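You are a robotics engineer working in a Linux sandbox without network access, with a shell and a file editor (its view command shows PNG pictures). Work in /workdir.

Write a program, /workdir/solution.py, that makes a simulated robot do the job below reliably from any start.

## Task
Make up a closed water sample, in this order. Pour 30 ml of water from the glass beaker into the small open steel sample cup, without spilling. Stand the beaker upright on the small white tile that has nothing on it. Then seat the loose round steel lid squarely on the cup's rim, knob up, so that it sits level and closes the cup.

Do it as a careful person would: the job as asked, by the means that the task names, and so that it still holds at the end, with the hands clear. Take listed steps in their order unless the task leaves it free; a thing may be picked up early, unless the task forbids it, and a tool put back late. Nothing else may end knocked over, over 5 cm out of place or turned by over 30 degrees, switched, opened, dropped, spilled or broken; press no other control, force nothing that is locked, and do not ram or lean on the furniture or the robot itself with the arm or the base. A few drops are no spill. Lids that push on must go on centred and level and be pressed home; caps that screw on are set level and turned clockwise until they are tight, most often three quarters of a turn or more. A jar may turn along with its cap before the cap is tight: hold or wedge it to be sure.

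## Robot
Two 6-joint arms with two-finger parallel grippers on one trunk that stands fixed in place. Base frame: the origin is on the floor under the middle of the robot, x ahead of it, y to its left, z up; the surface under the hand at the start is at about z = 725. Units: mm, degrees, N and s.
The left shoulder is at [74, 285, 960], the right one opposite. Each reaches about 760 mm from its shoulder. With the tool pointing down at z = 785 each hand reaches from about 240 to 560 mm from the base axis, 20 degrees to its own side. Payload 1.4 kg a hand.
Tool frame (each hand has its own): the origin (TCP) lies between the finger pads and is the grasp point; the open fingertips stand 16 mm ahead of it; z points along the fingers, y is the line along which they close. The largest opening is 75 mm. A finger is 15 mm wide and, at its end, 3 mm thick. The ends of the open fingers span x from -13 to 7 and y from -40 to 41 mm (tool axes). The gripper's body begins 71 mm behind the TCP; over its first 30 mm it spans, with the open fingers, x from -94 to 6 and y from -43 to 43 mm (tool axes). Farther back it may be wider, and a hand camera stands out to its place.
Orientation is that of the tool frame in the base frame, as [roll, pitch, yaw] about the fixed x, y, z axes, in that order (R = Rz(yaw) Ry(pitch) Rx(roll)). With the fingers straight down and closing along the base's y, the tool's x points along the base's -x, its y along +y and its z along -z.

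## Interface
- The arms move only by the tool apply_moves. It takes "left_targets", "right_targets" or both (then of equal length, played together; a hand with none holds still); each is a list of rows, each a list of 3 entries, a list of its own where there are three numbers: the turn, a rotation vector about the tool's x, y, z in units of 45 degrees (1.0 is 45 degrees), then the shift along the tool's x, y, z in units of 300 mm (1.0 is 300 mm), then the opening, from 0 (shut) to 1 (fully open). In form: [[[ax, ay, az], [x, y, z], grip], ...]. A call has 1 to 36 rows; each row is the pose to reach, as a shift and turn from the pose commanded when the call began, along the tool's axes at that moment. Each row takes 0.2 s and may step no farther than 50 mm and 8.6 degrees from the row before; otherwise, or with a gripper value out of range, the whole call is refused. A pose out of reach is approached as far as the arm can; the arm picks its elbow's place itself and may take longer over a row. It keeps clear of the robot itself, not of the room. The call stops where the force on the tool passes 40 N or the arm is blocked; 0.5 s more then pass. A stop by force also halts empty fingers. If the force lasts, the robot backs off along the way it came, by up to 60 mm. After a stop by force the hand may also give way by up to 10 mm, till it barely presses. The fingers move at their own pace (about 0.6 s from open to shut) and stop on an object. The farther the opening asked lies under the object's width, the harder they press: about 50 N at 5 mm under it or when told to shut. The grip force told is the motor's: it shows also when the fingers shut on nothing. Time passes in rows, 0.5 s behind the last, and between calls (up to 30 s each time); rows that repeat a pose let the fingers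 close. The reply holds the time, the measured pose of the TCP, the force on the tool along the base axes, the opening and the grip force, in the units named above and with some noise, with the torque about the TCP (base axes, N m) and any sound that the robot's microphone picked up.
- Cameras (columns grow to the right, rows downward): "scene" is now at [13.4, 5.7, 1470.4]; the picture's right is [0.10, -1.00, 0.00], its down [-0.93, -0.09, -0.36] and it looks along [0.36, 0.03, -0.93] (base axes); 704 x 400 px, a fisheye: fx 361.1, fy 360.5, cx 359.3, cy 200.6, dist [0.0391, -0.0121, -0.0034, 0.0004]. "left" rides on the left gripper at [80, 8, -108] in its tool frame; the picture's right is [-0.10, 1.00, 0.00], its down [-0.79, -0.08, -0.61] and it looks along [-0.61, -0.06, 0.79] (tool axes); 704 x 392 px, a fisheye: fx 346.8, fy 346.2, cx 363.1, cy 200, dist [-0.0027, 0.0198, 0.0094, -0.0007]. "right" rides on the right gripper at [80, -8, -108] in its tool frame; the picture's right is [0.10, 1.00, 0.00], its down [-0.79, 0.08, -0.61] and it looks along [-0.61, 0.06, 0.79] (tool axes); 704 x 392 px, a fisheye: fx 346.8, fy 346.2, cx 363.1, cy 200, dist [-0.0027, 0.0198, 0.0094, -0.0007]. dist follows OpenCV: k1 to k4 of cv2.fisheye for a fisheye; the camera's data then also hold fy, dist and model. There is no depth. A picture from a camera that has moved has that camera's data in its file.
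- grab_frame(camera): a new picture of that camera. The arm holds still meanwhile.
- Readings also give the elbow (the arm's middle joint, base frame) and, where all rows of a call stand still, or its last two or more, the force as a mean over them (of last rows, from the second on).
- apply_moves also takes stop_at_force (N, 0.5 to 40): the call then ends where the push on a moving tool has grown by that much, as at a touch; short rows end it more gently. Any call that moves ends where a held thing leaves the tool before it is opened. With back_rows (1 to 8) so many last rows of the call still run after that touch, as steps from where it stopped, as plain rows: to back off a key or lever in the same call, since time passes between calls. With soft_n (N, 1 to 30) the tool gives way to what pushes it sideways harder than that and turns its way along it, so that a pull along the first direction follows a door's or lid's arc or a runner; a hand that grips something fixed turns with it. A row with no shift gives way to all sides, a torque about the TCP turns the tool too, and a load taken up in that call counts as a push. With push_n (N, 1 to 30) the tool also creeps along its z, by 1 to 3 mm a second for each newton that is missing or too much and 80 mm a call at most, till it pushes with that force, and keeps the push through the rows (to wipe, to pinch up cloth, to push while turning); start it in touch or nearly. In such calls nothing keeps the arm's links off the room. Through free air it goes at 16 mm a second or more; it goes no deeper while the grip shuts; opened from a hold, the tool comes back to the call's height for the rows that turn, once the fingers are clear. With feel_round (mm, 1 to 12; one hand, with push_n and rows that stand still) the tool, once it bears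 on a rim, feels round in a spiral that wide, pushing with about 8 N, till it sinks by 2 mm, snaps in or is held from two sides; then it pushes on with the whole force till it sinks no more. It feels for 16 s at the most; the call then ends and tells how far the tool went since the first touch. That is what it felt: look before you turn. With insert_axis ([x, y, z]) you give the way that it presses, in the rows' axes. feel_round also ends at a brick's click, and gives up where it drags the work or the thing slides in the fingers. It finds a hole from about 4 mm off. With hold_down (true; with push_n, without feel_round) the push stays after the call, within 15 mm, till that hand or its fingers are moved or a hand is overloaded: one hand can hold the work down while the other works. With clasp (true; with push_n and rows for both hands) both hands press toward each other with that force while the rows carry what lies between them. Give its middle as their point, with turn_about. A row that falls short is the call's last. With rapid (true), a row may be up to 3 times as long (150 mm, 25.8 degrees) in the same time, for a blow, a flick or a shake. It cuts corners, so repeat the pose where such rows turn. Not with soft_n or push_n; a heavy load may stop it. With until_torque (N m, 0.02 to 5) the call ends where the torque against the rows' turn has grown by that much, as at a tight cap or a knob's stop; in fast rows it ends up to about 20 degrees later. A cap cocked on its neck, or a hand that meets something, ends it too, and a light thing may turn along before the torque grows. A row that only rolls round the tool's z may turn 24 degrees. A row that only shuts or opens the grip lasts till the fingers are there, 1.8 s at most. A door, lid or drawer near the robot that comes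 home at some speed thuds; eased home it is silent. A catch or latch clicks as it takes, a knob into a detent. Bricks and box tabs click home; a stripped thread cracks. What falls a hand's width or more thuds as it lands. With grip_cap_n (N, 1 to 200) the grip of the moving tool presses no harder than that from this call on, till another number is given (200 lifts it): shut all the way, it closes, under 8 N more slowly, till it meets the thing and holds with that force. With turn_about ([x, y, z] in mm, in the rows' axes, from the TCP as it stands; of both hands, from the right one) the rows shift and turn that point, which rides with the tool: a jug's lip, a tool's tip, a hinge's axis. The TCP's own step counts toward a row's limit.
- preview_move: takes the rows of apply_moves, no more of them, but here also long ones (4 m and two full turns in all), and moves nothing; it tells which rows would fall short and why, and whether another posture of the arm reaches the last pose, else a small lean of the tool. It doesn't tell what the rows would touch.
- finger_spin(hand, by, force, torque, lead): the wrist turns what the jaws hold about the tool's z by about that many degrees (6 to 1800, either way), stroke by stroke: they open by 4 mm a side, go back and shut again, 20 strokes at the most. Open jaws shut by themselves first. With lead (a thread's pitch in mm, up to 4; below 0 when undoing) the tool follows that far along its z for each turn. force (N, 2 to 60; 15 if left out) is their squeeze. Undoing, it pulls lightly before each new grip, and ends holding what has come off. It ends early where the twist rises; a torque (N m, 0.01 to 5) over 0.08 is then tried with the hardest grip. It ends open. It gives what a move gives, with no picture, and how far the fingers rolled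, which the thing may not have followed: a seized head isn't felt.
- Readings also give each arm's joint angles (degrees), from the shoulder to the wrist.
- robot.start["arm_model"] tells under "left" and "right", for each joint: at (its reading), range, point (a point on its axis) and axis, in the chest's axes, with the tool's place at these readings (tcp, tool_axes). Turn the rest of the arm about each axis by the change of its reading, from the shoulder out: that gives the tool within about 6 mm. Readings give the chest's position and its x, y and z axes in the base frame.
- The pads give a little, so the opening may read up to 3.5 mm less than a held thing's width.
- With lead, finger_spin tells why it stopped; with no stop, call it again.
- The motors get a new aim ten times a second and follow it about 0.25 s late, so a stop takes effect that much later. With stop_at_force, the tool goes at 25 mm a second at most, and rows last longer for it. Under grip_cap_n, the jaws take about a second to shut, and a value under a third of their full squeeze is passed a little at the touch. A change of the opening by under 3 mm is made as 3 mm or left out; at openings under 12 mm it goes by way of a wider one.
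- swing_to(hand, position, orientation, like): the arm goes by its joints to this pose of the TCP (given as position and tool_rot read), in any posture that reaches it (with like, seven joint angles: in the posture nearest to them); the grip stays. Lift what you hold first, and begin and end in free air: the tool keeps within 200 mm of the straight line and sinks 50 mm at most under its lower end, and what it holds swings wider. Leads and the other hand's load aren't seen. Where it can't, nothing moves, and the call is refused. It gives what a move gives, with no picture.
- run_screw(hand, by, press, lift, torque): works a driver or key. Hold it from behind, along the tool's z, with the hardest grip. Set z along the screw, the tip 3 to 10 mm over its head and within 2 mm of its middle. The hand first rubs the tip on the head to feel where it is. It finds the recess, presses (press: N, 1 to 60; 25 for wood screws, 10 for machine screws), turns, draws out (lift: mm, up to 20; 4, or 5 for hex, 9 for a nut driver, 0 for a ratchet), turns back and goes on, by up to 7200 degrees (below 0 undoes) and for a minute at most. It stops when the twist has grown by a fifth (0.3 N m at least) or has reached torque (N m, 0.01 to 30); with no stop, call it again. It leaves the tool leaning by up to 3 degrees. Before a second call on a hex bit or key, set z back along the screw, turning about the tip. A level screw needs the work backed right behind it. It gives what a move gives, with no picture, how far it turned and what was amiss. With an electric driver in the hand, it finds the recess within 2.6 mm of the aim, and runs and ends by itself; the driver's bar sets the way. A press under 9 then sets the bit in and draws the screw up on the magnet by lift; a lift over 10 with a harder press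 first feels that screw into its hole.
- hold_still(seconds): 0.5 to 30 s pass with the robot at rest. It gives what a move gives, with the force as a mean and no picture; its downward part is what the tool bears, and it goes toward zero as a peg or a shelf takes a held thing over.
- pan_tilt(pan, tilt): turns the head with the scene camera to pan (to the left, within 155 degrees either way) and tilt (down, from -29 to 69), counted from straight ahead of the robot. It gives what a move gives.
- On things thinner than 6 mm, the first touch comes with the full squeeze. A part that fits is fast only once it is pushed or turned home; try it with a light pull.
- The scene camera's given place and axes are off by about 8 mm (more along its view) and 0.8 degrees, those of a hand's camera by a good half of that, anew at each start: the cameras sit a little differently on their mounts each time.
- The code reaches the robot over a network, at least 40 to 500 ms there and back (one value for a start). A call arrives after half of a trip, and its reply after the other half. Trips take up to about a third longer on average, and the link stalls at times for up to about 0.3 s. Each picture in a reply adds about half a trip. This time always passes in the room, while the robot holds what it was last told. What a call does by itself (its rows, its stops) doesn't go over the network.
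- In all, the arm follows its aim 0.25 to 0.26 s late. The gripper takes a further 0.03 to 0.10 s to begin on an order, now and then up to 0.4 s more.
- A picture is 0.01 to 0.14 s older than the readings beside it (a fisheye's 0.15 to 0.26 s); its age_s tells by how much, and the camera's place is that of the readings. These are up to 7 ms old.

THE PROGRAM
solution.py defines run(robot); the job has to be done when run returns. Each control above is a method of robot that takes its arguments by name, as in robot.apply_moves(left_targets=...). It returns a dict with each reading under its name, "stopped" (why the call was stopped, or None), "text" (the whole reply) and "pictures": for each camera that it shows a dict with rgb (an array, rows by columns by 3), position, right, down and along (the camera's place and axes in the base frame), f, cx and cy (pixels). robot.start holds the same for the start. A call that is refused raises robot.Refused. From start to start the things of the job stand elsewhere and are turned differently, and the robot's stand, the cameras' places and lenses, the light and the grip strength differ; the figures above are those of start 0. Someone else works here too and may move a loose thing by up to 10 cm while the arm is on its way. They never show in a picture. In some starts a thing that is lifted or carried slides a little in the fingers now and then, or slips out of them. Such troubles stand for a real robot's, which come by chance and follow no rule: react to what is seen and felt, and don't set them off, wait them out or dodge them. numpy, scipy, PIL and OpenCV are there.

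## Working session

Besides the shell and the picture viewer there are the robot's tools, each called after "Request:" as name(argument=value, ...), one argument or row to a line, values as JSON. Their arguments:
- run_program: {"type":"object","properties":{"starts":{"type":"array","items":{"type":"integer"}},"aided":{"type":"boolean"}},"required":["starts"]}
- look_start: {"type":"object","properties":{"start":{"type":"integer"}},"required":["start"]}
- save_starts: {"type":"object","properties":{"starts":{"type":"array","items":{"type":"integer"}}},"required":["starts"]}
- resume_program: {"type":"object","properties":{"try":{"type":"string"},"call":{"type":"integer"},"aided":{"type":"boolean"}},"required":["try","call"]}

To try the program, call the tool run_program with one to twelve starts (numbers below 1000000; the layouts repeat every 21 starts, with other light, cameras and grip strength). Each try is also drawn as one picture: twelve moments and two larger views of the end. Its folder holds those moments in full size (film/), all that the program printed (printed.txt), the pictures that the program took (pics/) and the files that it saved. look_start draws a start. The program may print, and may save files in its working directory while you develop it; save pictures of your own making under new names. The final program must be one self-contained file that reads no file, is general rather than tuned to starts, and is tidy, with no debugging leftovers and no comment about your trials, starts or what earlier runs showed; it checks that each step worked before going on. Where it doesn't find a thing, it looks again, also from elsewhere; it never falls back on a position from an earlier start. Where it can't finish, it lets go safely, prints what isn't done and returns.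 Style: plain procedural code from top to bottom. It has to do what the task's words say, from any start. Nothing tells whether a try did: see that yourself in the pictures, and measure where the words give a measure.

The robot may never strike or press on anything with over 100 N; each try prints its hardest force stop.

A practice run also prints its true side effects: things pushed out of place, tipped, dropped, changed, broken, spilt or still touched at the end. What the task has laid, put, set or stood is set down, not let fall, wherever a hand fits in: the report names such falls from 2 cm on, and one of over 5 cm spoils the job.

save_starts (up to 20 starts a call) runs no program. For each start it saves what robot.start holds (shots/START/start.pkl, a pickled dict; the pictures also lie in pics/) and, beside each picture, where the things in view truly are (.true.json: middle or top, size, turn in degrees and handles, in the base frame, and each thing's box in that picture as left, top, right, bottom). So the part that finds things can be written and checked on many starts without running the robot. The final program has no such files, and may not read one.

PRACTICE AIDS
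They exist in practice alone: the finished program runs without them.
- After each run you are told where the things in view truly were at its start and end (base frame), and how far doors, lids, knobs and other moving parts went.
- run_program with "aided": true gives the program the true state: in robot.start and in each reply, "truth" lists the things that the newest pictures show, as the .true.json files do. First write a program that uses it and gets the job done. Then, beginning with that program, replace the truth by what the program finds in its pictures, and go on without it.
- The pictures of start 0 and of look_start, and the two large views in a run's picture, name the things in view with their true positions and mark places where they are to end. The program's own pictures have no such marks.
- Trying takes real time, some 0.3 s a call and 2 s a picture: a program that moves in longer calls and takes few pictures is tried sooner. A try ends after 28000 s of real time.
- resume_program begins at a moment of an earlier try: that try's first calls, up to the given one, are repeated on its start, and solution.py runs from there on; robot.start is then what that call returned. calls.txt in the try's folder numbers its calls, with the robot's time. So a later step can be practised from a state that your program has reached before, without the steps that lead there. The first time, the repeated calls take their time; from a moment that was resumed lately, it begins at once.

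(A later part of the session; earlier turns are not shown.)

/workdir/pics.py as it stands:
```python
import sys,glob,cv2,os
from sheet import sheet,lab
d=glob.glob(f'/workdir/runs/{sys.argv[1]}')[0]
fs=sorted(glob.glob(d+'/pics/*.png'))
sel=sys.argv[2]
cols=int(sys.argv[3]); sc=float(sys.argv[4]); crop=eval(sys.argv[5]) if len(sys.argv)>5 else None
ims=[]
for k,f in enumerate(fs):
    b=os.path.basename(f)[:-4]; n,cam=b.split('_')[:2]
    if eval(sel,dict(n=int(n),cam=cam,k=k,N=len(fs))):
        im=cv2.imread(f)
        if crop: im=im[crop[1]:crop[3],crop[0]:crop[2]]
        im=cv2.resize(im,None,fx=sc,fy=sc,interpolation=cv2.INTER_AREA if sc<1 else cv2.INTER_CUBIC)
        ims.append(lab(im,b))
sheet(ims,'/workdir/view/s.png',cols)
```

Request:
run_program(
  starts=[53,54,55,56,141,58,59,60,61,62,63],
)

```text
start 53: the program ran to its end; ended at 309 s after 247 calls; force stops 0; side effects: none; picture: runs/039_start53/film.png
truly, at the start (base frame, mm): lab beaker middle [321.0, 247.0, 772.0], turned -107.0 degrees; steel sample cup middle [370.0, 67.0, 746.0], turned -135.0 degrees; small white tile middle [548.0, 22.0, 728.0], turned -83.0 degrees; flat cup lid middle [413.0, -234.0, 737.0], turned -168.0 degrees; sixth sample cup rim top [370.0, 67.0, 766.0], turned 110.0 degrees; watch glass middle [540.0, -260.0, 730.0], turned -90.0 degrees; test tube middle [515.0, -413.0, 804.0], turned 161.0 degrees; test tube middle [516.0, -443.0, 804.0], turned 161.0 degrees; test tube middle [550.0, -441.0, 804.0], turned 147.0 degrees; test tube middle [518.0, -473.0, 804.0], turned 161.0 degrees
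truly, at the end (base frame, mm): lab beaker middle [554.0, 25.0, 778.0], turned 72.0 degrees; steel sample cup middle [370.0, 67.0, 746.0], turned -135.0 degrees; small white tile middle [548.0, 22.0, 728.0], turned -83.0 degrees; flat cup lid middle [370.0, 67.0, 776.0], turned -127.0 degrees; sixth sample cup rim top [370.0, 67.0, 766.0], turned 110.0 degrees; test tube middle [515.0, -413.0, 804.0], turned 161.0 degrees; test tube middle [516.0, -443.0, 804.0], turned 161.0 degrees; test tube middle [518.0, -473.0, 804.0], turned 161.0 degrees; test tube middle [525.0, -533.0, 804.0], turned 110.0 degrees; test tube middle [550.0, -441.0, 804.0], turned 147.0 degrees; test tube middle [556.0, -501.0, 804.0], turned 111.0 degrees; test tube rack middle [540.0, -490.0, 762.0], turned -87.0 degrees; test tube middle [557.0, -561.0, 804.0], turned 147.0 degrees; watch glass middle [540.0, -260.0, 730.0], turned -90.0 degrees; napkin pack middle [619.0, 423.0, 776.0], turned -81.0 degrees
truly, parts that move: hot plate dial turns from 0 (shut) to 270 (open) degrees: 0 at the start, 0 to 0 on the way, 0 at the end; lab balance side door slides from 0 (shut) to 108 (open) mm: 0 at the start, 0 to 0 on the way, 0 at the end; lab balance tare button slides from 0 (shut) to 2 (open) mm: -0 at the start, -0 to -0 on the way, -0 at the end; second drawer slides from 0 (shut) to 455 (open) mm: 0 at the start, 0 to 0 on the way, 0 at the end
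Done: 31 ml in the closed cup, the beaker on the tile.

start 54: the program ran to its end; ended at 497 s after 486 calls; force stops 0; side effects: none; picture: runs/039_start54/film.png
truly, at the start (base frame, mm): lab beaker middle [650.0, 163.0, 772.0], turned 151.0 degrees; steel sample cup middle [387.0, 9.0, 746.0], turned 91.0 degrees; small white tile middle [672.0, -80.0, 728.0], turned -103.0 degrees; flat cup lid middle [420.0, -239.0, 737.0], turned -17.0 degrees; sixth sample cup rim top [387.0, 9.0, 766.0], turned -24.0 degrees; test tube middle [665.0, -413.0, 804.0], turned 161.0 degrees; watch glass middle [690.0, -260.0, 730.0], turned -90.0 degrees; test tube middle [666.0, -443.0, 804.0], turned 161.0 degrees
truly, at the end (base frame, mm): lab beaker middle [664.0, -36.0, 778.0], turned 106.0 degrees; steel sample cup middle [387.0, 9.0, 746.0], turned 91.0 degrees; small white tile middle [672.0, -80.0, 728.0], turned -103.0 degrees; flat cup lid middle [386.0, 8.0, 776.0], turned 17.0 degrees; sixth sample cup rim top [387.0, 9.0, 766.0], turned -24.0 degrees
truly, parts that move: hot plate dial turns from 0 (shut) to 270 (open) degrees: 0 at the start, 0 to 0 on the way, 0 at the end; lab balance tare button slides from 0 (shut) to 2 (open) mm: -0 at the start, -0 to -0 on the way, -0 at the end; top drawer slides from 0 (shut) to 455 (open) mm: 0 at the start, 0 to 0 on the way, 0 at the end; second drawer slides from 0 (shut) to 455 (open) mm: 0 at the start, 0 to 0 on the way, 0 at the end
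stand_beaker: the tile is out of reach
Done: 29 ml in the closed cup, the beaker on the tile.

start 55: the program ran to its end; ended at 367 s after 295 calls; force stops 0; side effects: none; picture: runs/039_start55/film.png
truly, at the start (base frame, mm): lab beaker middle [424.0, 155.0, 772.0], turned 167.0 degrees; steel sample cup middle [378.0, -39.0, 746.0], turned -85.0 degrees; small white tile middle [522.0, -60.0, 728.0], turned 88.0 degrees; flat cup lid middle [390.0, -255.0, 737.0], turned -21.0 degrees; sixth sample cup rim top [378.0, -39.0, 766.0], turned 160.0 degrees; watch glass middle [540.0, -260.0, 730.0], turned -90.0 degrees; test tube middle [515.0, -413.0, 804.0], turned 161.0 degrees; napkin pack middle [619.0, 423.0, 776.0], turned -81.0 degrees; test tube middle [516.0, -443.0, 804.0], turned 161.0 degrees; test tube middle [550.0, -441.0, 804.0], turned 147.0 degrees; test tube middle [518.0, -473.0, 804.0], turned 161.0 degrees
truly, at the end (base frame, mm): lab beaker middle [526.0, -59.0, 778.0], turned 79.0 degrees; steel sample cup middle [379.0, -37.0, 746.0], turned -86.0 degrees; small white tile middle [522.0, -60.0, 728.0], turned 88.0 degrees; flat cup lid middle [379.0, -38.0, 776.0], turned -9.0 degrees; sixth sample cup rim top [379.0, -37.0, 766.0], turned 159.0 degrees; test tube middle [515.0, -413.0, 804.0], turned 161.0 degrees; test tube middle [516.0, -443.0, 804.0], turned 161.0 degrees; test tube middle [518.0, -473.0, 804.0], turned 161.0 degrees; test tube middle [525.0, -533.0, 804.0], turned 110.0 degrees; test tube middle [550.0, -441.0, 804.0], turned 147.0 degrees; test tube middle [556.0, -501.0, 804.0], turned 111.0 degrees; test tube rack middle [540.0, -490.0, 762.0], turned -87.0 degrees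; test tube middle [557.0, -561.0, 804.0], turned 147.0 degrees; watch glass middle [540.0, -260.0, 730.0], turned -90.0 degrees; top drawer middle [451.0, -325.0, 616.0], slid to 0.0 (shut 0.0, open 455.0)
truly, parts that move: top drawer slides from 0 (shut) to 455 (open) mm: 0 at the start, 0 to 0 on the way, 0 at the end; hot plate dial turns from 0 (shut) to 270 (open) degrees: 0 at the start, 0 to 0 on the way, 0 at the end; lab balance side door slides from 0 (shut) to 108 (open) mm: 0 at the start, 0 to 0 on the way, 0 at the end; lab balance tare button slides from 0 (shut) to 2 (open) mm: -0 at the start, -0 to -0 on the way, -0 at the end; centrifuge speed knob turns from 0 (shut) to 270 (open) degrees: 0 at the start, 0 to 0 on the way, 0 at the end; second drawer slides from 0 (shut) to 455 (open) mm: 0 at the start, 0 to 0 on the way, 0 at the end
close_cup: the lid isn't where it was
Done: 29 ml in the closed cup, the beaker on the tile.

start 56: the program ran to its end; ended at 424 s after 250 calls; force stops 0; side effects: none; picture: runs/039_start56/film.png
truly, at the start (base frame, mm): lab beaker middle [433.0, 158.0, 772.0], turned -111.0 degrees; steel sample cup middle [298.0, -60.0, 746.0], turned 144.0 degrees; small white tile middle [596.0, -53.0, 728.0], turned 101.0 degrees; flat cup lid middle [421.0, -241.0, 737.0], turned 143.0 degrees; sixth sample cup rim top [298.0, -60.0, 766.0], turned 29.0 degrees; watch glass middle [590.0, -260.0, 730.0], turned -90.0 degrees; test tube middle [565.0, -413.0, 804.0], turned 161.0 degrees; test tube middle [566.0, -443.0, 804.0], turned 161.0 degrees; top drawer middle [501.0, -325.0, 616.0], slid to 0.0 (shut 0.0, open 455.0); test tube middle [568.0, -473.0, 804.0], turned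 161.0 degrees; test tube middle [600.0, -441.0, 804.0], turned 147.0 degrees
truly, at the end (base frame, mm): lab beaker middle [598.0, -51.0, 778.0], turned 90.0 degrees; steel sample cup middle [298.0, -60.0, 746.0], turned 144.0 degrees; small white tile middle [596.0, -53.0, 728.0], turned 101.0 degrees; flat cup lid middle [298.0, -61.0, 776.0], turned 179.0 degrees; sixth sample cup rim top [298.0, -60.0, 766.0], turned 29.0 degrees; test tube middle [565.0, -413.0, 804.0], turned 161.0 degrees; test tube middle [566.0, -443.0, 804.0], turned 161.0 degrees; test tube middle [568.0, -473.0, 804.0], turned 161.0 degrees; test tube middle [575.0, -533.0, 804.0], turned 110.0 degrees; test tube middle [600.0, -441.0, 804.0], turned 147.0 degrees; test tube middle [606.0, -501.0, 804.0], turned 111.0 degrees; test tube rack middle [590.0, -490.0, 762.0], turned -87.0 degrees; test tube middle [607.0, -561.0, 804.0], turned 147.0 degrees
truly, parts that move: top drawer slides from 0 (shut) to 455 (open) mm: 0 at the start, 0 to 0 on the way, 0 at the end; second drawer slides from 0 (shut) to 455 (open) mm: 0 at the start, 0 to 0 on the way, 0 at the end; lab balance tare button slides from 0 (shut) to 2 (open) mm: -0 at the start, -0 to -0 on the way, -0 at the end; hot plate dial turns from 0 (shut) to 270 (open) degrees: 0 at the start, 0 to 0 on the way, 0 at the end; lab balance side door slides from 0 (shut) to 108 (open) mm: 0 at the start, 0 to 0 on the way, 0 at the end
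Done: 30 ml in the closed cup, the beaker on the tile.

start 141: the program ran to its end; ended at 524 s after 395 calls; force stops 0; side effects: none; picture: runs/039_start141/film.png
truly, at the start (base frame, mm): lab beaker middle [343.0, 171.0, 772.0], turned 158.0 degrees; steel sample cup middle [241.0, -90.0, 746.0], turned 66.0 degrees; small white tile middle [463.0, -61.0, 728.0], turned -90.0 degrees; flat cup lid middle [206.0, -237.0, 737.0], turned 76.0 degrees; sixth sample cup rim top [241.0, -90.0, 766.0], turned -49.0 degrees; watch glass middle [490.0, -310.0, 730.0], turned -90.0 degrees; test tube middle [465.0, -462.0, 804.0], turned 161.0 degrees; test tube middle [466.0, -493.0, 804.0], turned 161.0 degrees; test tube middle [500.0, -491.0, 804.0], turned 147.0 degrees; test tube middle [468.0, -523.0, 804.0], turned 161.0 degrees; lab balance tare button middle [666.0, -240.0, 786.0], slid to -0.0 (shut 0.0, open 2.0)
truly, at the end (base frame, mm): lab beaker middle [465.0, -64.0, 778.0], turned 91.0 degrees; steel sample cup middle [241.0, -90.0, 746.0], turned 66.0 degrees; small white tile middle [463.0, -61.0, 728.0], turned -90.0 degrees; flat cup lid middle [242.0, -91.0, 776.0], turned 101.0 degrees; sixth sample cup rim top [241.0, -90.0, 766.0], turned -49.0 degrees; test tube middle [465.0, -462.0, 804.0], turned 161.0 degrees; test tube middle [466.0, -493.0, 804.0], turned 161.0 degrees; test tube middle [468.0, -523.0, 804.0], turned 161.0 degrees; test tube middle [500.0, -491.0, 804.0], turned 147.0 degrees; test tube middle [475.0, -583.0, 804.0], turned 110.0 degrees; test tube middle [506.0, -551.0, 804.0], turned 111.0 degrees; test tube rack middle [490.0, -540.0, 762.0], turned -87.0 degrees; test tube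 middle [507.0, -611.0, 804.0], turned 147.0 degrees; watch glass middle [490.0, -310.0, 730.0], turned -90.0 degrees; napkin pack middle [569.0, 373.0, 776.0], turned -81.0 degrees
truly, parts that move: lab balance tare button slides from 0 (shut) to 2 (open) mm: -0 at the start, -0 to -0 on the way, -0 at the end; hot plate dial turns from 0 (shut) to 270 (open) degrees: 0 at the start, 0 to 0 on the way, 0 at the end; lab balance side door slides from 0 (shut) to 108 (open) mm: 0 at the start, 0 to 0 on the way, 0 at the end
Done: 29 ml in the closed cup, the beaker on the tile.

start 58: the program ran to its end; ended at 398 s after 279 calls; force stops 0; side effects: none; picture: runs/039_start58/film.png
truly, at the start (base frame, mm): lab beaker middle [532.0, 177.0, 772.0], turned -104.0 degrees; steel sample cup middle [292.0, 107.0, 746.0], turned -9.0 degrees; small white tile middle [563.0, 10.0, 728.0], turned -90.0 degrees; flat cup lid middle [431.0, -153.0, 737.0], turned -141.0 degrees; sixth sample cup rim top [292.0, 107.0, 766.0], turned -124.0 degrees; watch glass middle [540.0, -210.0, 730.0], turned -90.0 degrees; test tube middle [515.0, -363.0, 804.0], turned 161.0 degrees; test tube middle [516.0, -393.0, 804.0], turned 161.0 degrees; test tube middle [550.0, -391.0, 804.0], turned 147.0 degrees; test tube middle [518.0, -423.0, 804.0], turned 161.0 degrees; lab balance tare button middle [716.0, -140.0, 786.0], slid to -0.0 (shut 0.0, open 2.0)
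truly, at the end (base frame, mm): lab beaker middle [568.0, 15.0, 778.0], turned 102.0 degrees; steel sample cup middle [289.0, 105.0, 746.0], turned -10.0 degrees; small white tile middle [563.0, 10.0, 728.0], turned -90.0 degrees; flat cup lid middle [288.0, 105.0, 776.0], turned -102.0 degrees; sixth sample cup rim top [289.0, 105.0, 766.0], turned -125.0 degrees; test tube middle [518.0, -423.0, 804.0], turned 161.0 degrees; test tube middle [516.0, -393.0, 804.0], turned 161.0 degrees; test tube middle [515.0, -363.0, 804.0], turned 161.0 degrees; test tube middle [525.0, -483.0, 804.0], turned 110.0 degrees; test tube middle [550.0, -391.0, 804.0], turned 147.0 degrees; test tube middle [556.0, -451.0, 804.0], turned 111.0 degrees; test tube middle [557.0, -511.0, 804.0], turned 147.0 degrees; test tube rack middle [540.0, -440.0, 762.0], turned -87.0 degrees
truly, parts that move: lab balance tare button slides from 0 (shut) to 2 (open) mm: -0 at the start, -0 to -0 on the way, -0 at the end; hot plate dial turns from 0 (shut) to 270 (open) degrees: 0 at the start, 0 to 0 on the way, 0 at the end; lab balance side door slides from 0 (shut) to 108 (open) mm: 0 at the start, 0 to 0 on the way, 0 at the end; centrifuge speed knob turns from 0 (shut) to 270 (open) degrees: 0 at the start, 0 to 0 on the way, 0 at the end
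Done: 30 ml in the closed cup, the beaker on the tile.

start 59: the program ran to its end; ended at 251 s after 212 calls; force stops 0; side effects: none; picture: runs/039_start59/film.png
truly, at the start (base frame, mm): lab beaker middle [438.0, 251.0, 772.0], turned 153.0 degrees; steel sample cup middle [352.0, 78.0, 746.0], turned -31.0 degrees; small white tile middle [638.0, -41.0, 728.0], turned 83.0 degrees; flat cup lid middle [528.0, -245.0, 737.0], turned 156.0 degrees; sixth sample cup rim top [352.0, 78.0, 766.0], turned -146.0 degrees; watch glass middle [640.0, -210.0, 730.0], turned -90.0 degrees; test tube middle [615.0, -363.0, 804.0], turned 161.0 degrees; test tube middle [616.0, -393.0, 804.0], turned 161.0 degrees
truly, at the end (base frame, mm): lab beaker middle [644.0, -39.0, 778.0], turned 100.0 degrees; steel sample cup middle [348.0, 75.0, 746.0], turned -33.0 degrees; small white tile middle [638.0, -41.0, 728.0], turned 83.0 degrees; flat cup lid middle [348.0, 74.0, 776.0], turned -155.0 degrees; sixth sample cup rim top [348.0, 75.0, 766.0], turned -148.0 degrees; test tube middle [616.0, -393.0, 804.0], turned 161.0 degrees; test tube middle [618.0, -423.0, 804.0], turned 161.0 degrees; test tube middle [615.0, -363.0, 804.0], turned 161.0 degrees; test tube middle [625.0, -483.0, 804.0], turned 110.0 degrees; test tube middle [650.0, -391.0, 804.0], turned 147.0 degrees; test tube middle [656.0, -451.0, 804.0], turned 111.0 degrees
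truly, parts that move: top drawer slides from 0 (shut) to 455 (open) mm: 0 at the start, 0 to 0 on the way, 0 at the end; lab balance tare button slides from 0 (shut) to 2 (open) mm: -0 at the start, -0 to -0 on the way, -0 at the end; second drawer slides from 0 (shut) to 455 (open) mm: 0 at the start, 0 to 0 on the way, 0 at the end; centrifuge speed knob turns from 0 (shut) to 270 (open) degrees: 0 at the start, 0 to 0 on the way, 0 at the end
Done: 29 ml in the closed cup, the beaker on the tile.

start 60: the program ran to its end; ended at 322 s after 227 calls; force stops 0; side effects: none; picture: runs/039_start60/film.png
truly, at the start (base frame, mm): lab beaker middle [407.0, -16.0, 772.0], turned 122.0 degrees; steel sample cup middle [412.0, -167.0, 746.0], turned 71.0 degrees; small white tile middle [570.0, -122.0, 728.0], turned 96.0 degrees; flat cup lid middle [368.0, -296.0, 737.0], turned -74.0 degrees; sixth sample cup rim top [412.0, -167.0, 766.0], turned -44.0 degrees; watch glass middle [590.0, -360.0, 730.0], turned -90.0 degrees; test tube middle [565.0, -513.0, 804.0], turned 161.0 degrees; napkin pack middle [669.0, 323.0, 776.0], turned -81.0 degrees; test tube middle [566.0, -543.0, 804.0], turned 161.0 degrees
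truly, at the end (base frame, mm): lab beaker middle [573.0, -120.0, 778.0], turned 83.0 degrees; steel sample cup middle [412.0, -167.0, 746.0], turned 72.0 degrees; small white tile middle [570.0, -122.0, 728.0], turned 96.0 degrees; flat cup lid middle [412.0, -166.0, 776.0], turned -52.0 degrees; sixth sample cup rim top [412.0, -167.0, 766.0], turned -43.0 degrees; test tube middle [565.0, -513.0, 804.0], turned 161.0 degrees; test tube middle [566.0, -543.0, 804.0], turned 161.0 degrees; test tube middle [568.0, -573.0, 804.0], turned 161.0 degrees; test tube middle [600.0, -541.0, 804.0], turned 147.0 degrees; test tube middle [575.0, -633.0, 804.0], turned 110.0 degrees; test tube middle [606.0, -601.0, 804.0], turned 111.0 degrees; watch glass middle [590.0, -360.0, 730.0], turned -90.0 degrees; test tube rack middle [590.0, -590.0, 762.0], turned -87.0 degrees
truly, parts that move: top drawer slides from 0 (shut) to 455 (open) mm: 0 at the start, 0 to 0 on the way, 0 at the end; lab balance tare button slides from 0 (shut) to 2 (open) mm: -0 at the start, -0 to -0 on the way, -0 at the end; hot plate dial turns from 0 (shut) to 270 (open) degrees: 0 at the start, 0 to 0 on the way, 0 at the end; lab balance side door slides from 0 (shut) to 108 (open) mm: 0 at the start, 0 to 0 on the way, 0 at the end; second drawer slides from 0 (shut) to 455 (open) mm: 0 at the start, 0 to 0 on the way, 0 at the end; third drawer slides from 0 (shut) to 455 (open) mm: 0 at the start, 0 to 0 on the way, 0 at the end
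Done: 28 ml in the closed cup, the beaker on the tile.

start 61: the program ran to its end; ended at 421 s after 287 calls; force stops 0; side effects: none; picture: runs/039_start61/film.png
truly, at the start (base frame, mm): lab beaker middle [382.0, 118.0, 772.0], turned 123.0 degrees; steel sample cup middle [330.0, -94.0, 746.0], turned -76.0 degrees; small white tile middle [583.0, -133.0, 728.0], turned -80.0 degrees; flat cup lid middle [487.0, -313.0, 737.0], turned 144.0 degrees; sixth sample cup rim top [330.0, -94.0, 766.0], turned 169.0 degrees; watch glass middle [590.0, -360.0, 730.0], turned -90.0 degrees; test tube middle [565.0, -513.0, 804.0], turned 161.0 degrees; test tube middle [566.0, -543.0, 804.0], turned 161.0 degrees; napkin pack middle [669.0, 323.0, 776.0], turned -81.0 degrees; top drawer middle [501.0, -425.0, 616.0], slid to 0.0 (shut 0.0, open 455.0); test tube middle [568.0, -573.0, 804.0], turned 161.0 degrees; test tube middle [600.0, -541.0, 804.0], turned 147.0 degrees
truly, at the end (base frame, mm): lab beaker middle [583.0, -133.0, 778.0], turned 84.0 degrees; steel sample cup middle [330.0, -94.0, 746.0], turned -75.0 degrees; small white tile middle [583.0, -133.0, 728.0], turned -80.0 degrees; flat cup lid middle [330.0, -94.0, 776.0], turned -172.0 degrees; sixth sample cup rim top [330.0, -94.0, 766.0], turned 170.0 degrees; test tube middle [565.0, -513.0, 804.0], turned 161.0 degrees; test tube middle [566.0, -543.0, 804.0], turned 161.0 degrees; test tube middle [568.0, -573.0, 804.0], turned 161.0 degrees; test tube middle [600.0, -541.0, 804.0], turned 147.0 degrees; test tube middle [575.0, -633.0, 804.0], turned 110.0 degrees; watch glass middle [590.0, -360.0, 730.0], turned -90.0 degrees; test tube middle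 [606.0, -601.0, 804.0], turned 111.0 degrees
truly, parts that move: top drawer slides from 0 (shut) to 455 (open) mm: 0 at the start, 0 to 0 on the way, 0 at the end; lab balance tare button slides from 0 (shut) to 2 (open) mm: -0 at the start, -0 to -0 on the way, -0 at the end; second drawer slides from 0 (shut) to 455 (open) mm: 0 at the start, 0 to 0 on the way, 0 at the end; hot plate dial turns from 0 (shut) to 270 (open) degrees: 0 at the start, 0 to 0 on the way, 0 at the end; lab balance side door slides from 0 (shut) to 108 (open) mm: 0 at the start, 0 to 0 on the way, 0 at the end
Done: 30 ml in the closed cup, the beaker on the tile.

start 62: the program ran to its end; ended at 340 s after 248 calls; force stops 0; side effects: none; picture: runs/039_start62/film.png
truly, at the start (base frame, mm): lab beaker middle [392.0, 169.0, 772.0], turned 28.0 degrees; steel sample cup middle [351.0, 65.0, 746.0], turned -15.0 degrees; small white tile middle [573.0, -59.0, 728.0], turned -101.0 degrees; flat cup lid middle [342.0, -251.0, 737.0], turned 44.0 degrees; sixth sample cup rim top [351.0, 65.0, 766.0], turned -130.0 degrees
truly, at the end (base frame, mm): lab beaker middle [575.0, -55.0, 778.0], turned 82.0 degrees; steel sample cup middle [351.0, 66.0, 746.0], turned -15.0 degrees; small white tile middle [573.0, -59.0, 728.0], turned -101.0 degrees; flat cup lid middle [350.0, 66.0, 776.0], turned 80.0 degrees; sixth sample cup rim top [351.0, 66.0, 766.0], turned -130.0 degrees; test tube middle [565.0, -463.0, 804.0], turned 161.0 degrees; test tube middle [566.0, -493.0, 804.0], turned 161.0 degrees; test tube middle [568.0, -523.0, 804.0], turned 161.0 degrees; test tube middle [600.0, -491.0, 804.0], turned 147.0 degrees; test tube middle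 [575.0, -583.0, 804.0], turned 110.0 degrees; test tube middle [606.0, -551.0, 804.0], turned 111.0 degrees; test tube rack middle [590.0, -540.0, 762.0], turned -87.0 degrees; test tube middle [607.0, -611.0, 804.0], turned 147.0 degrees; watch glass middle [590.0, -310.0, 730.0], turned -90.0 degrees
truly, parts that move: lab balance tare button slides from 0 (shut) to 2 (open) mm: -0 at the start, -0 to -0 on the way, -0 at the end; hot plate dial turns from 0 (shut) to 270 (open) degrees: 0 at the start, 0 to 0 on the way, 0 at the end; top drawer slides from 0 (shut) to 455 (open) mm: 0 at the start, 0 to 0 on the way, 0 at the end; lab balance side door slides from 0 (shut) to 108 (open) mm: 0 at the start, 0 to 0 on the way, 0 at the end; second drawer slides from 0 (shut) to 455 (open) mm: 0 at the start, 0 to 0 on the way, 0 at the end; third drawer slides from 0 (shut) to 455 (open) mm: 0 at the start, 0 to 0 on the way, 0 at the end
Done: 30 ml in the closed cup, the beaker on the tile.

start 63: the program ran to its end; ended at 410 s after 285 calls; force stops 0; side effects: none; picture: runs/039_start63/film.png
truly, at the start (base frame, mm): lab beaker middle [336.0, 38.0, 772.0], turned 98.0 degrees; steel sample cup middle [375.0, -151.0, 746.0], turned -48.0 degrees; small white tile middle [549.0, -67.0, 728.0], turned -95.0 degrees; flat cup lid middle [308.0, -347.0, 737.0], turned -122.0 degrees; sixth sample cup rim top [375.0, -151.0, 766.0], turned -163.0 degrees; test tube middle [515.0, -463.0, 804.0], turned 161.0 degrees; test tube middle [516.0, -493.0, 804.0], turned 161.0 degrees; watch glass middle [540.0, -310.0, 730.0], turned -90.0 degrees; napkin pack middle [619.0, 373.0, 776.0], turned -81.0 degrees; test tube middle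 [550.0, -491.0, 804.0], turned 147.0 degrees; test tube middle [518.0, -523.0, 804.0], turned 161.0 degrees; test tube middle [556.0, -551.0, 804.0], turned 111.0 degrees; test tube middle [525.0, -583.0, 804.0], turned 110.0 degrees
truly, at the end (base frame, mm): lab beaker middle [553.0, -65.0, 778.0], turned 95.0 degrees; steel sample cup middle [375.0, -151.0, 746.0], turned -47.0 degrees; small white tile middle [549.0, -67.0, 728.0], turned -95.0 degrees; flat cup lid middle [375.0, -151.0, 776.0], turned -58.0 degrees; sixth sample cup rim top [375.0, -151.0, 766.0], turned -162.0 degrees; test tube middle [515.0, -463.0, 804.0], turned 161.0 degrees; test tube middle [516.0, -493.0, 804.0], turned 161.0 degrees; test tube middle [518.0, -523.0, 804.0], turned 161.0 degrees; test tube middle [550.0, -491.0, 804.0], turned 147.0 degrees; test tube middle [525.0, -583.0, 804.0], turned 110.0 degrees; test tube middle [556.0, -551.0, 804.0], turned 111.0 degrees; test tube rack middle [540.0, -540.0, 762.0], turned -87.0 degrees; watch glass middle [540.0, -310.0, 730.0], turned -90.0 degrees; test tube middle [557.0, -611.0, 804.0], turned 147.0 degrees; napkin pack middle [619.0, 373.0, 776.0], turned -81.0 degrees
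truly, parts that move: lab balance tare button slides from 0 (shut) to 2 (open) mm: -0 at the start, -0 to -0 on the way, -0 at the end; centrifuge speed knob turns from 0 (shut) to 270 (open) degrees: 0 at the start, 0 to 0 on the way, 0 at the end; hot plate dial turns from 0 (shut) to 270 (open) degrees: 0 at the start, 0 to 0 on the way, 0 at the end; lab balance side door slides from 0 (shut) to 108 (open) mm: 0 at the start, 0 to 0 on the way, 0 at the end; top drawer slides from 0 (shut) to 455 (open) mm: 0 at the start, 0 to 0 on the way, 0 at the end; second drawer slides from 0 (shut) to 455 (open) mm: 0 at the start, 0 to 0 on the way, 0 at the end
pour: the left arm was stopped: stopped in row 9 (left hand): the held thing left the tool; the commanded pose is now the measured one
Done: 33 ml in the closed cup, the beaker on the tile.
```

```bash
cd /workdir; cat runs/039_start63/printed.txt; python3 pics.py 039_start63 "cam=='left' and n<135" 5 0.5
```

```text
pour: the left arm was stopped: stopped in row 9 (left hand): the held thing left the tool; the commanded pose is now the measured one
Done: 33 ml in the closed cup, the beaker on the tile.
```

View /workdir/view/s.png

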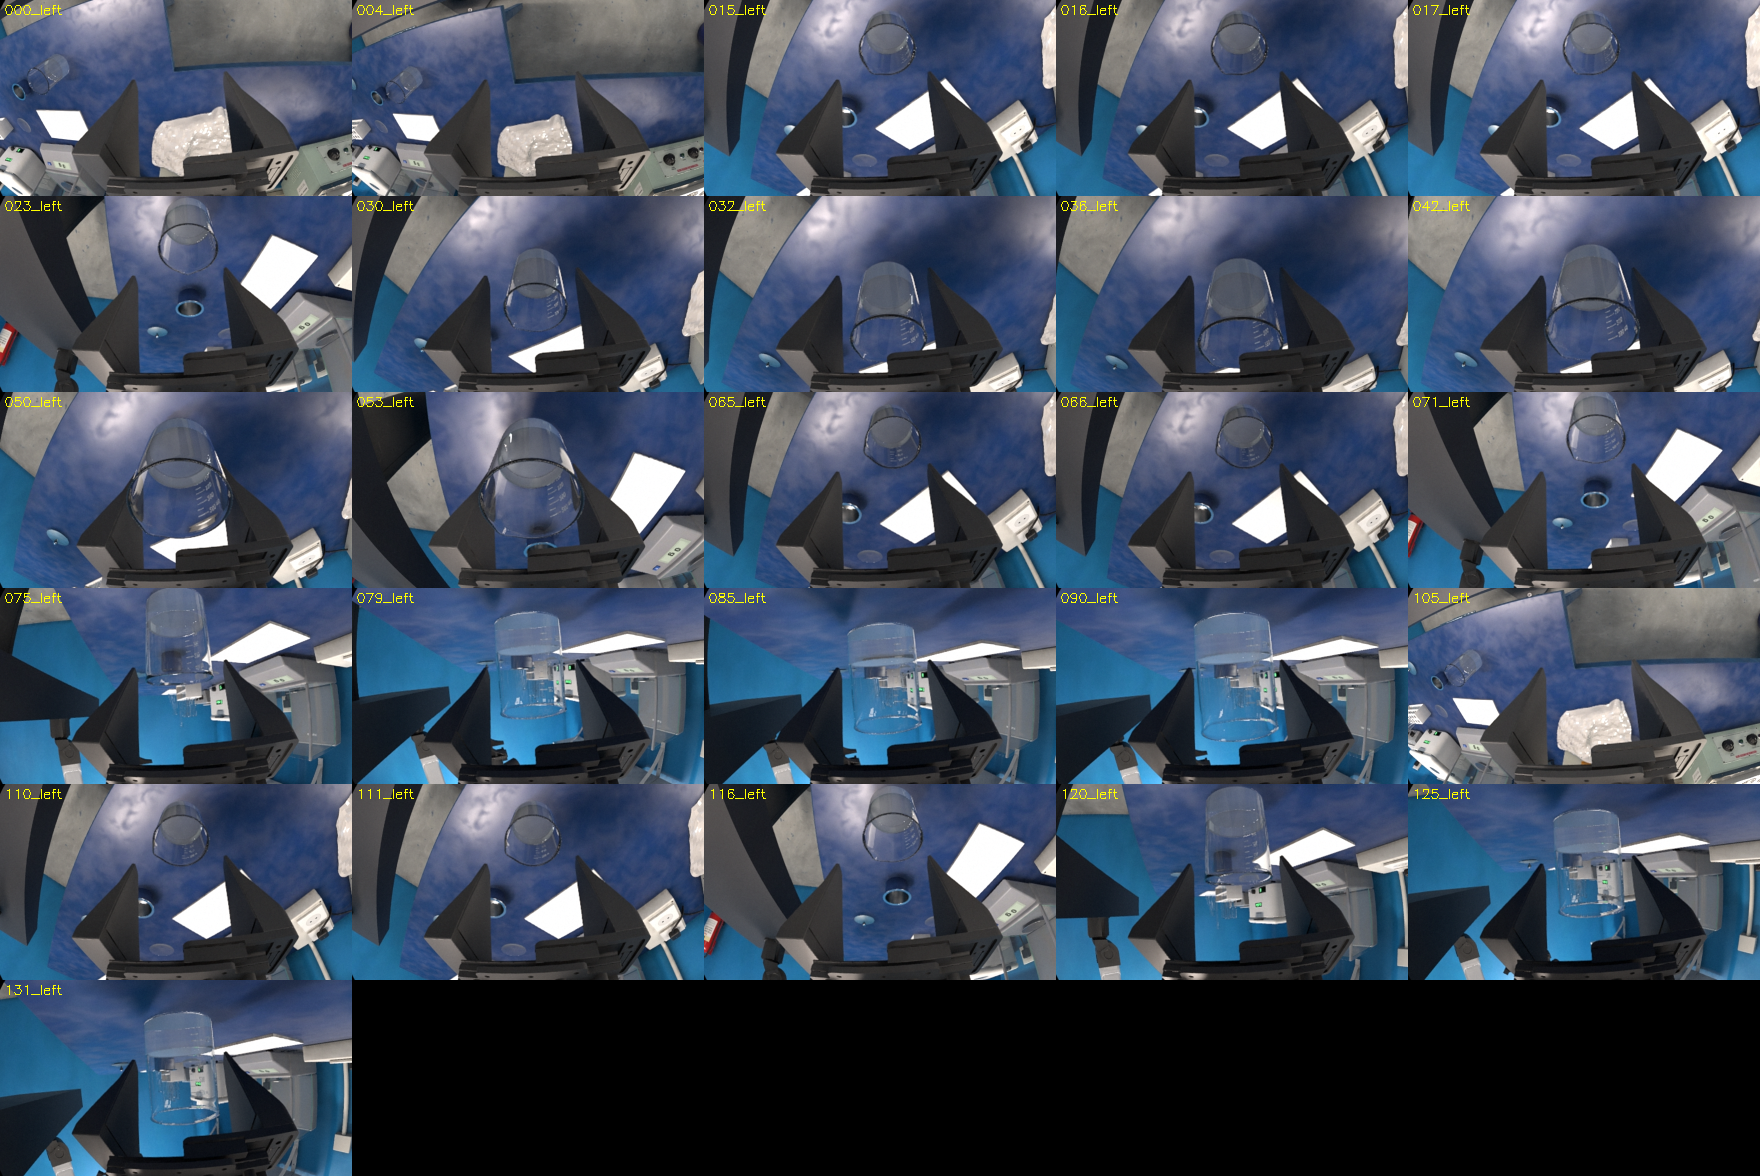

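```bash
cd /workdir; ls; cmp solution.py final.py && echo same; wc -l solution.py; grep -n "open(\|DEV\|truth\|imwrite\|pickle" solution.py | head; ls -d *039* */*039* 2>/dev/null | head -30
```

```text
__pycache__
crops.py
data.py
dev.py
draw.py
ed.py
exp_head.py
exp_lid.py
exp_pour.py
exp_pour2.py
exp_pour3.py
exp_seat.py
exp_seat2.py
exp_stale.py
final.py
kin.py
mont.py
pics
pics.py
plan1.py
prog.py
prog_018.py
prog_019.py
prog_021.py
prog_022.py
prog_027.py
prog_031.py
prog_032.py
prog_033.py
prog_034.py
prog_039.py
runs
see.py
sheet.py
shots
solution.py
start0
strip.py
t1.py
t2.py
t3.py
t4.py
t5.py
t_42.py
t_bk.py
t_bk2.py
t_clear.py
t_clear2.py
t_det.py
t_elb.py
t_elb2.py
t_end.py
t_end2.py
t_far.py
t_feas.py
t_feas2.py
t_feas3.py
t_feas4.py
t_feas_base.py
t_find.py
t_fing.py
t_fing2.py
t_fing3.py
t_geo.py
t_hov.py
t_lev.py
t_lid.py
t_lid2.py
t_lid3.py
t_low.py
t_mv.py
t_pud.py
t_rad.py
t_rad2.py
t_rad3.py
t_seat.py
t_seat2.py
t_seat3.py
t_see.py
t_slide.py
t_slide2.py
t_slide3.py
t_slide4.py
t_sp.py
t_sp2.py
t_sp3.py
t_st.py
t_st2.py
t_stat.py
t_sur.py
t_sur2.py
t_sur3.py
t_up.py
t_vol.py
t_w.py
t_x.py
tools_list.py
view
vis.py
wrap.py
same
1163 solution.py
prog_039.py
runs/039_start141
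runs/039_start53
runs/039_start54
runs/039_start55
runs/039_start56
runs/039_start58
runs/039_start59
runs/039_start60
runs/039_start61
runs/039_start62
runs/039_start63
```

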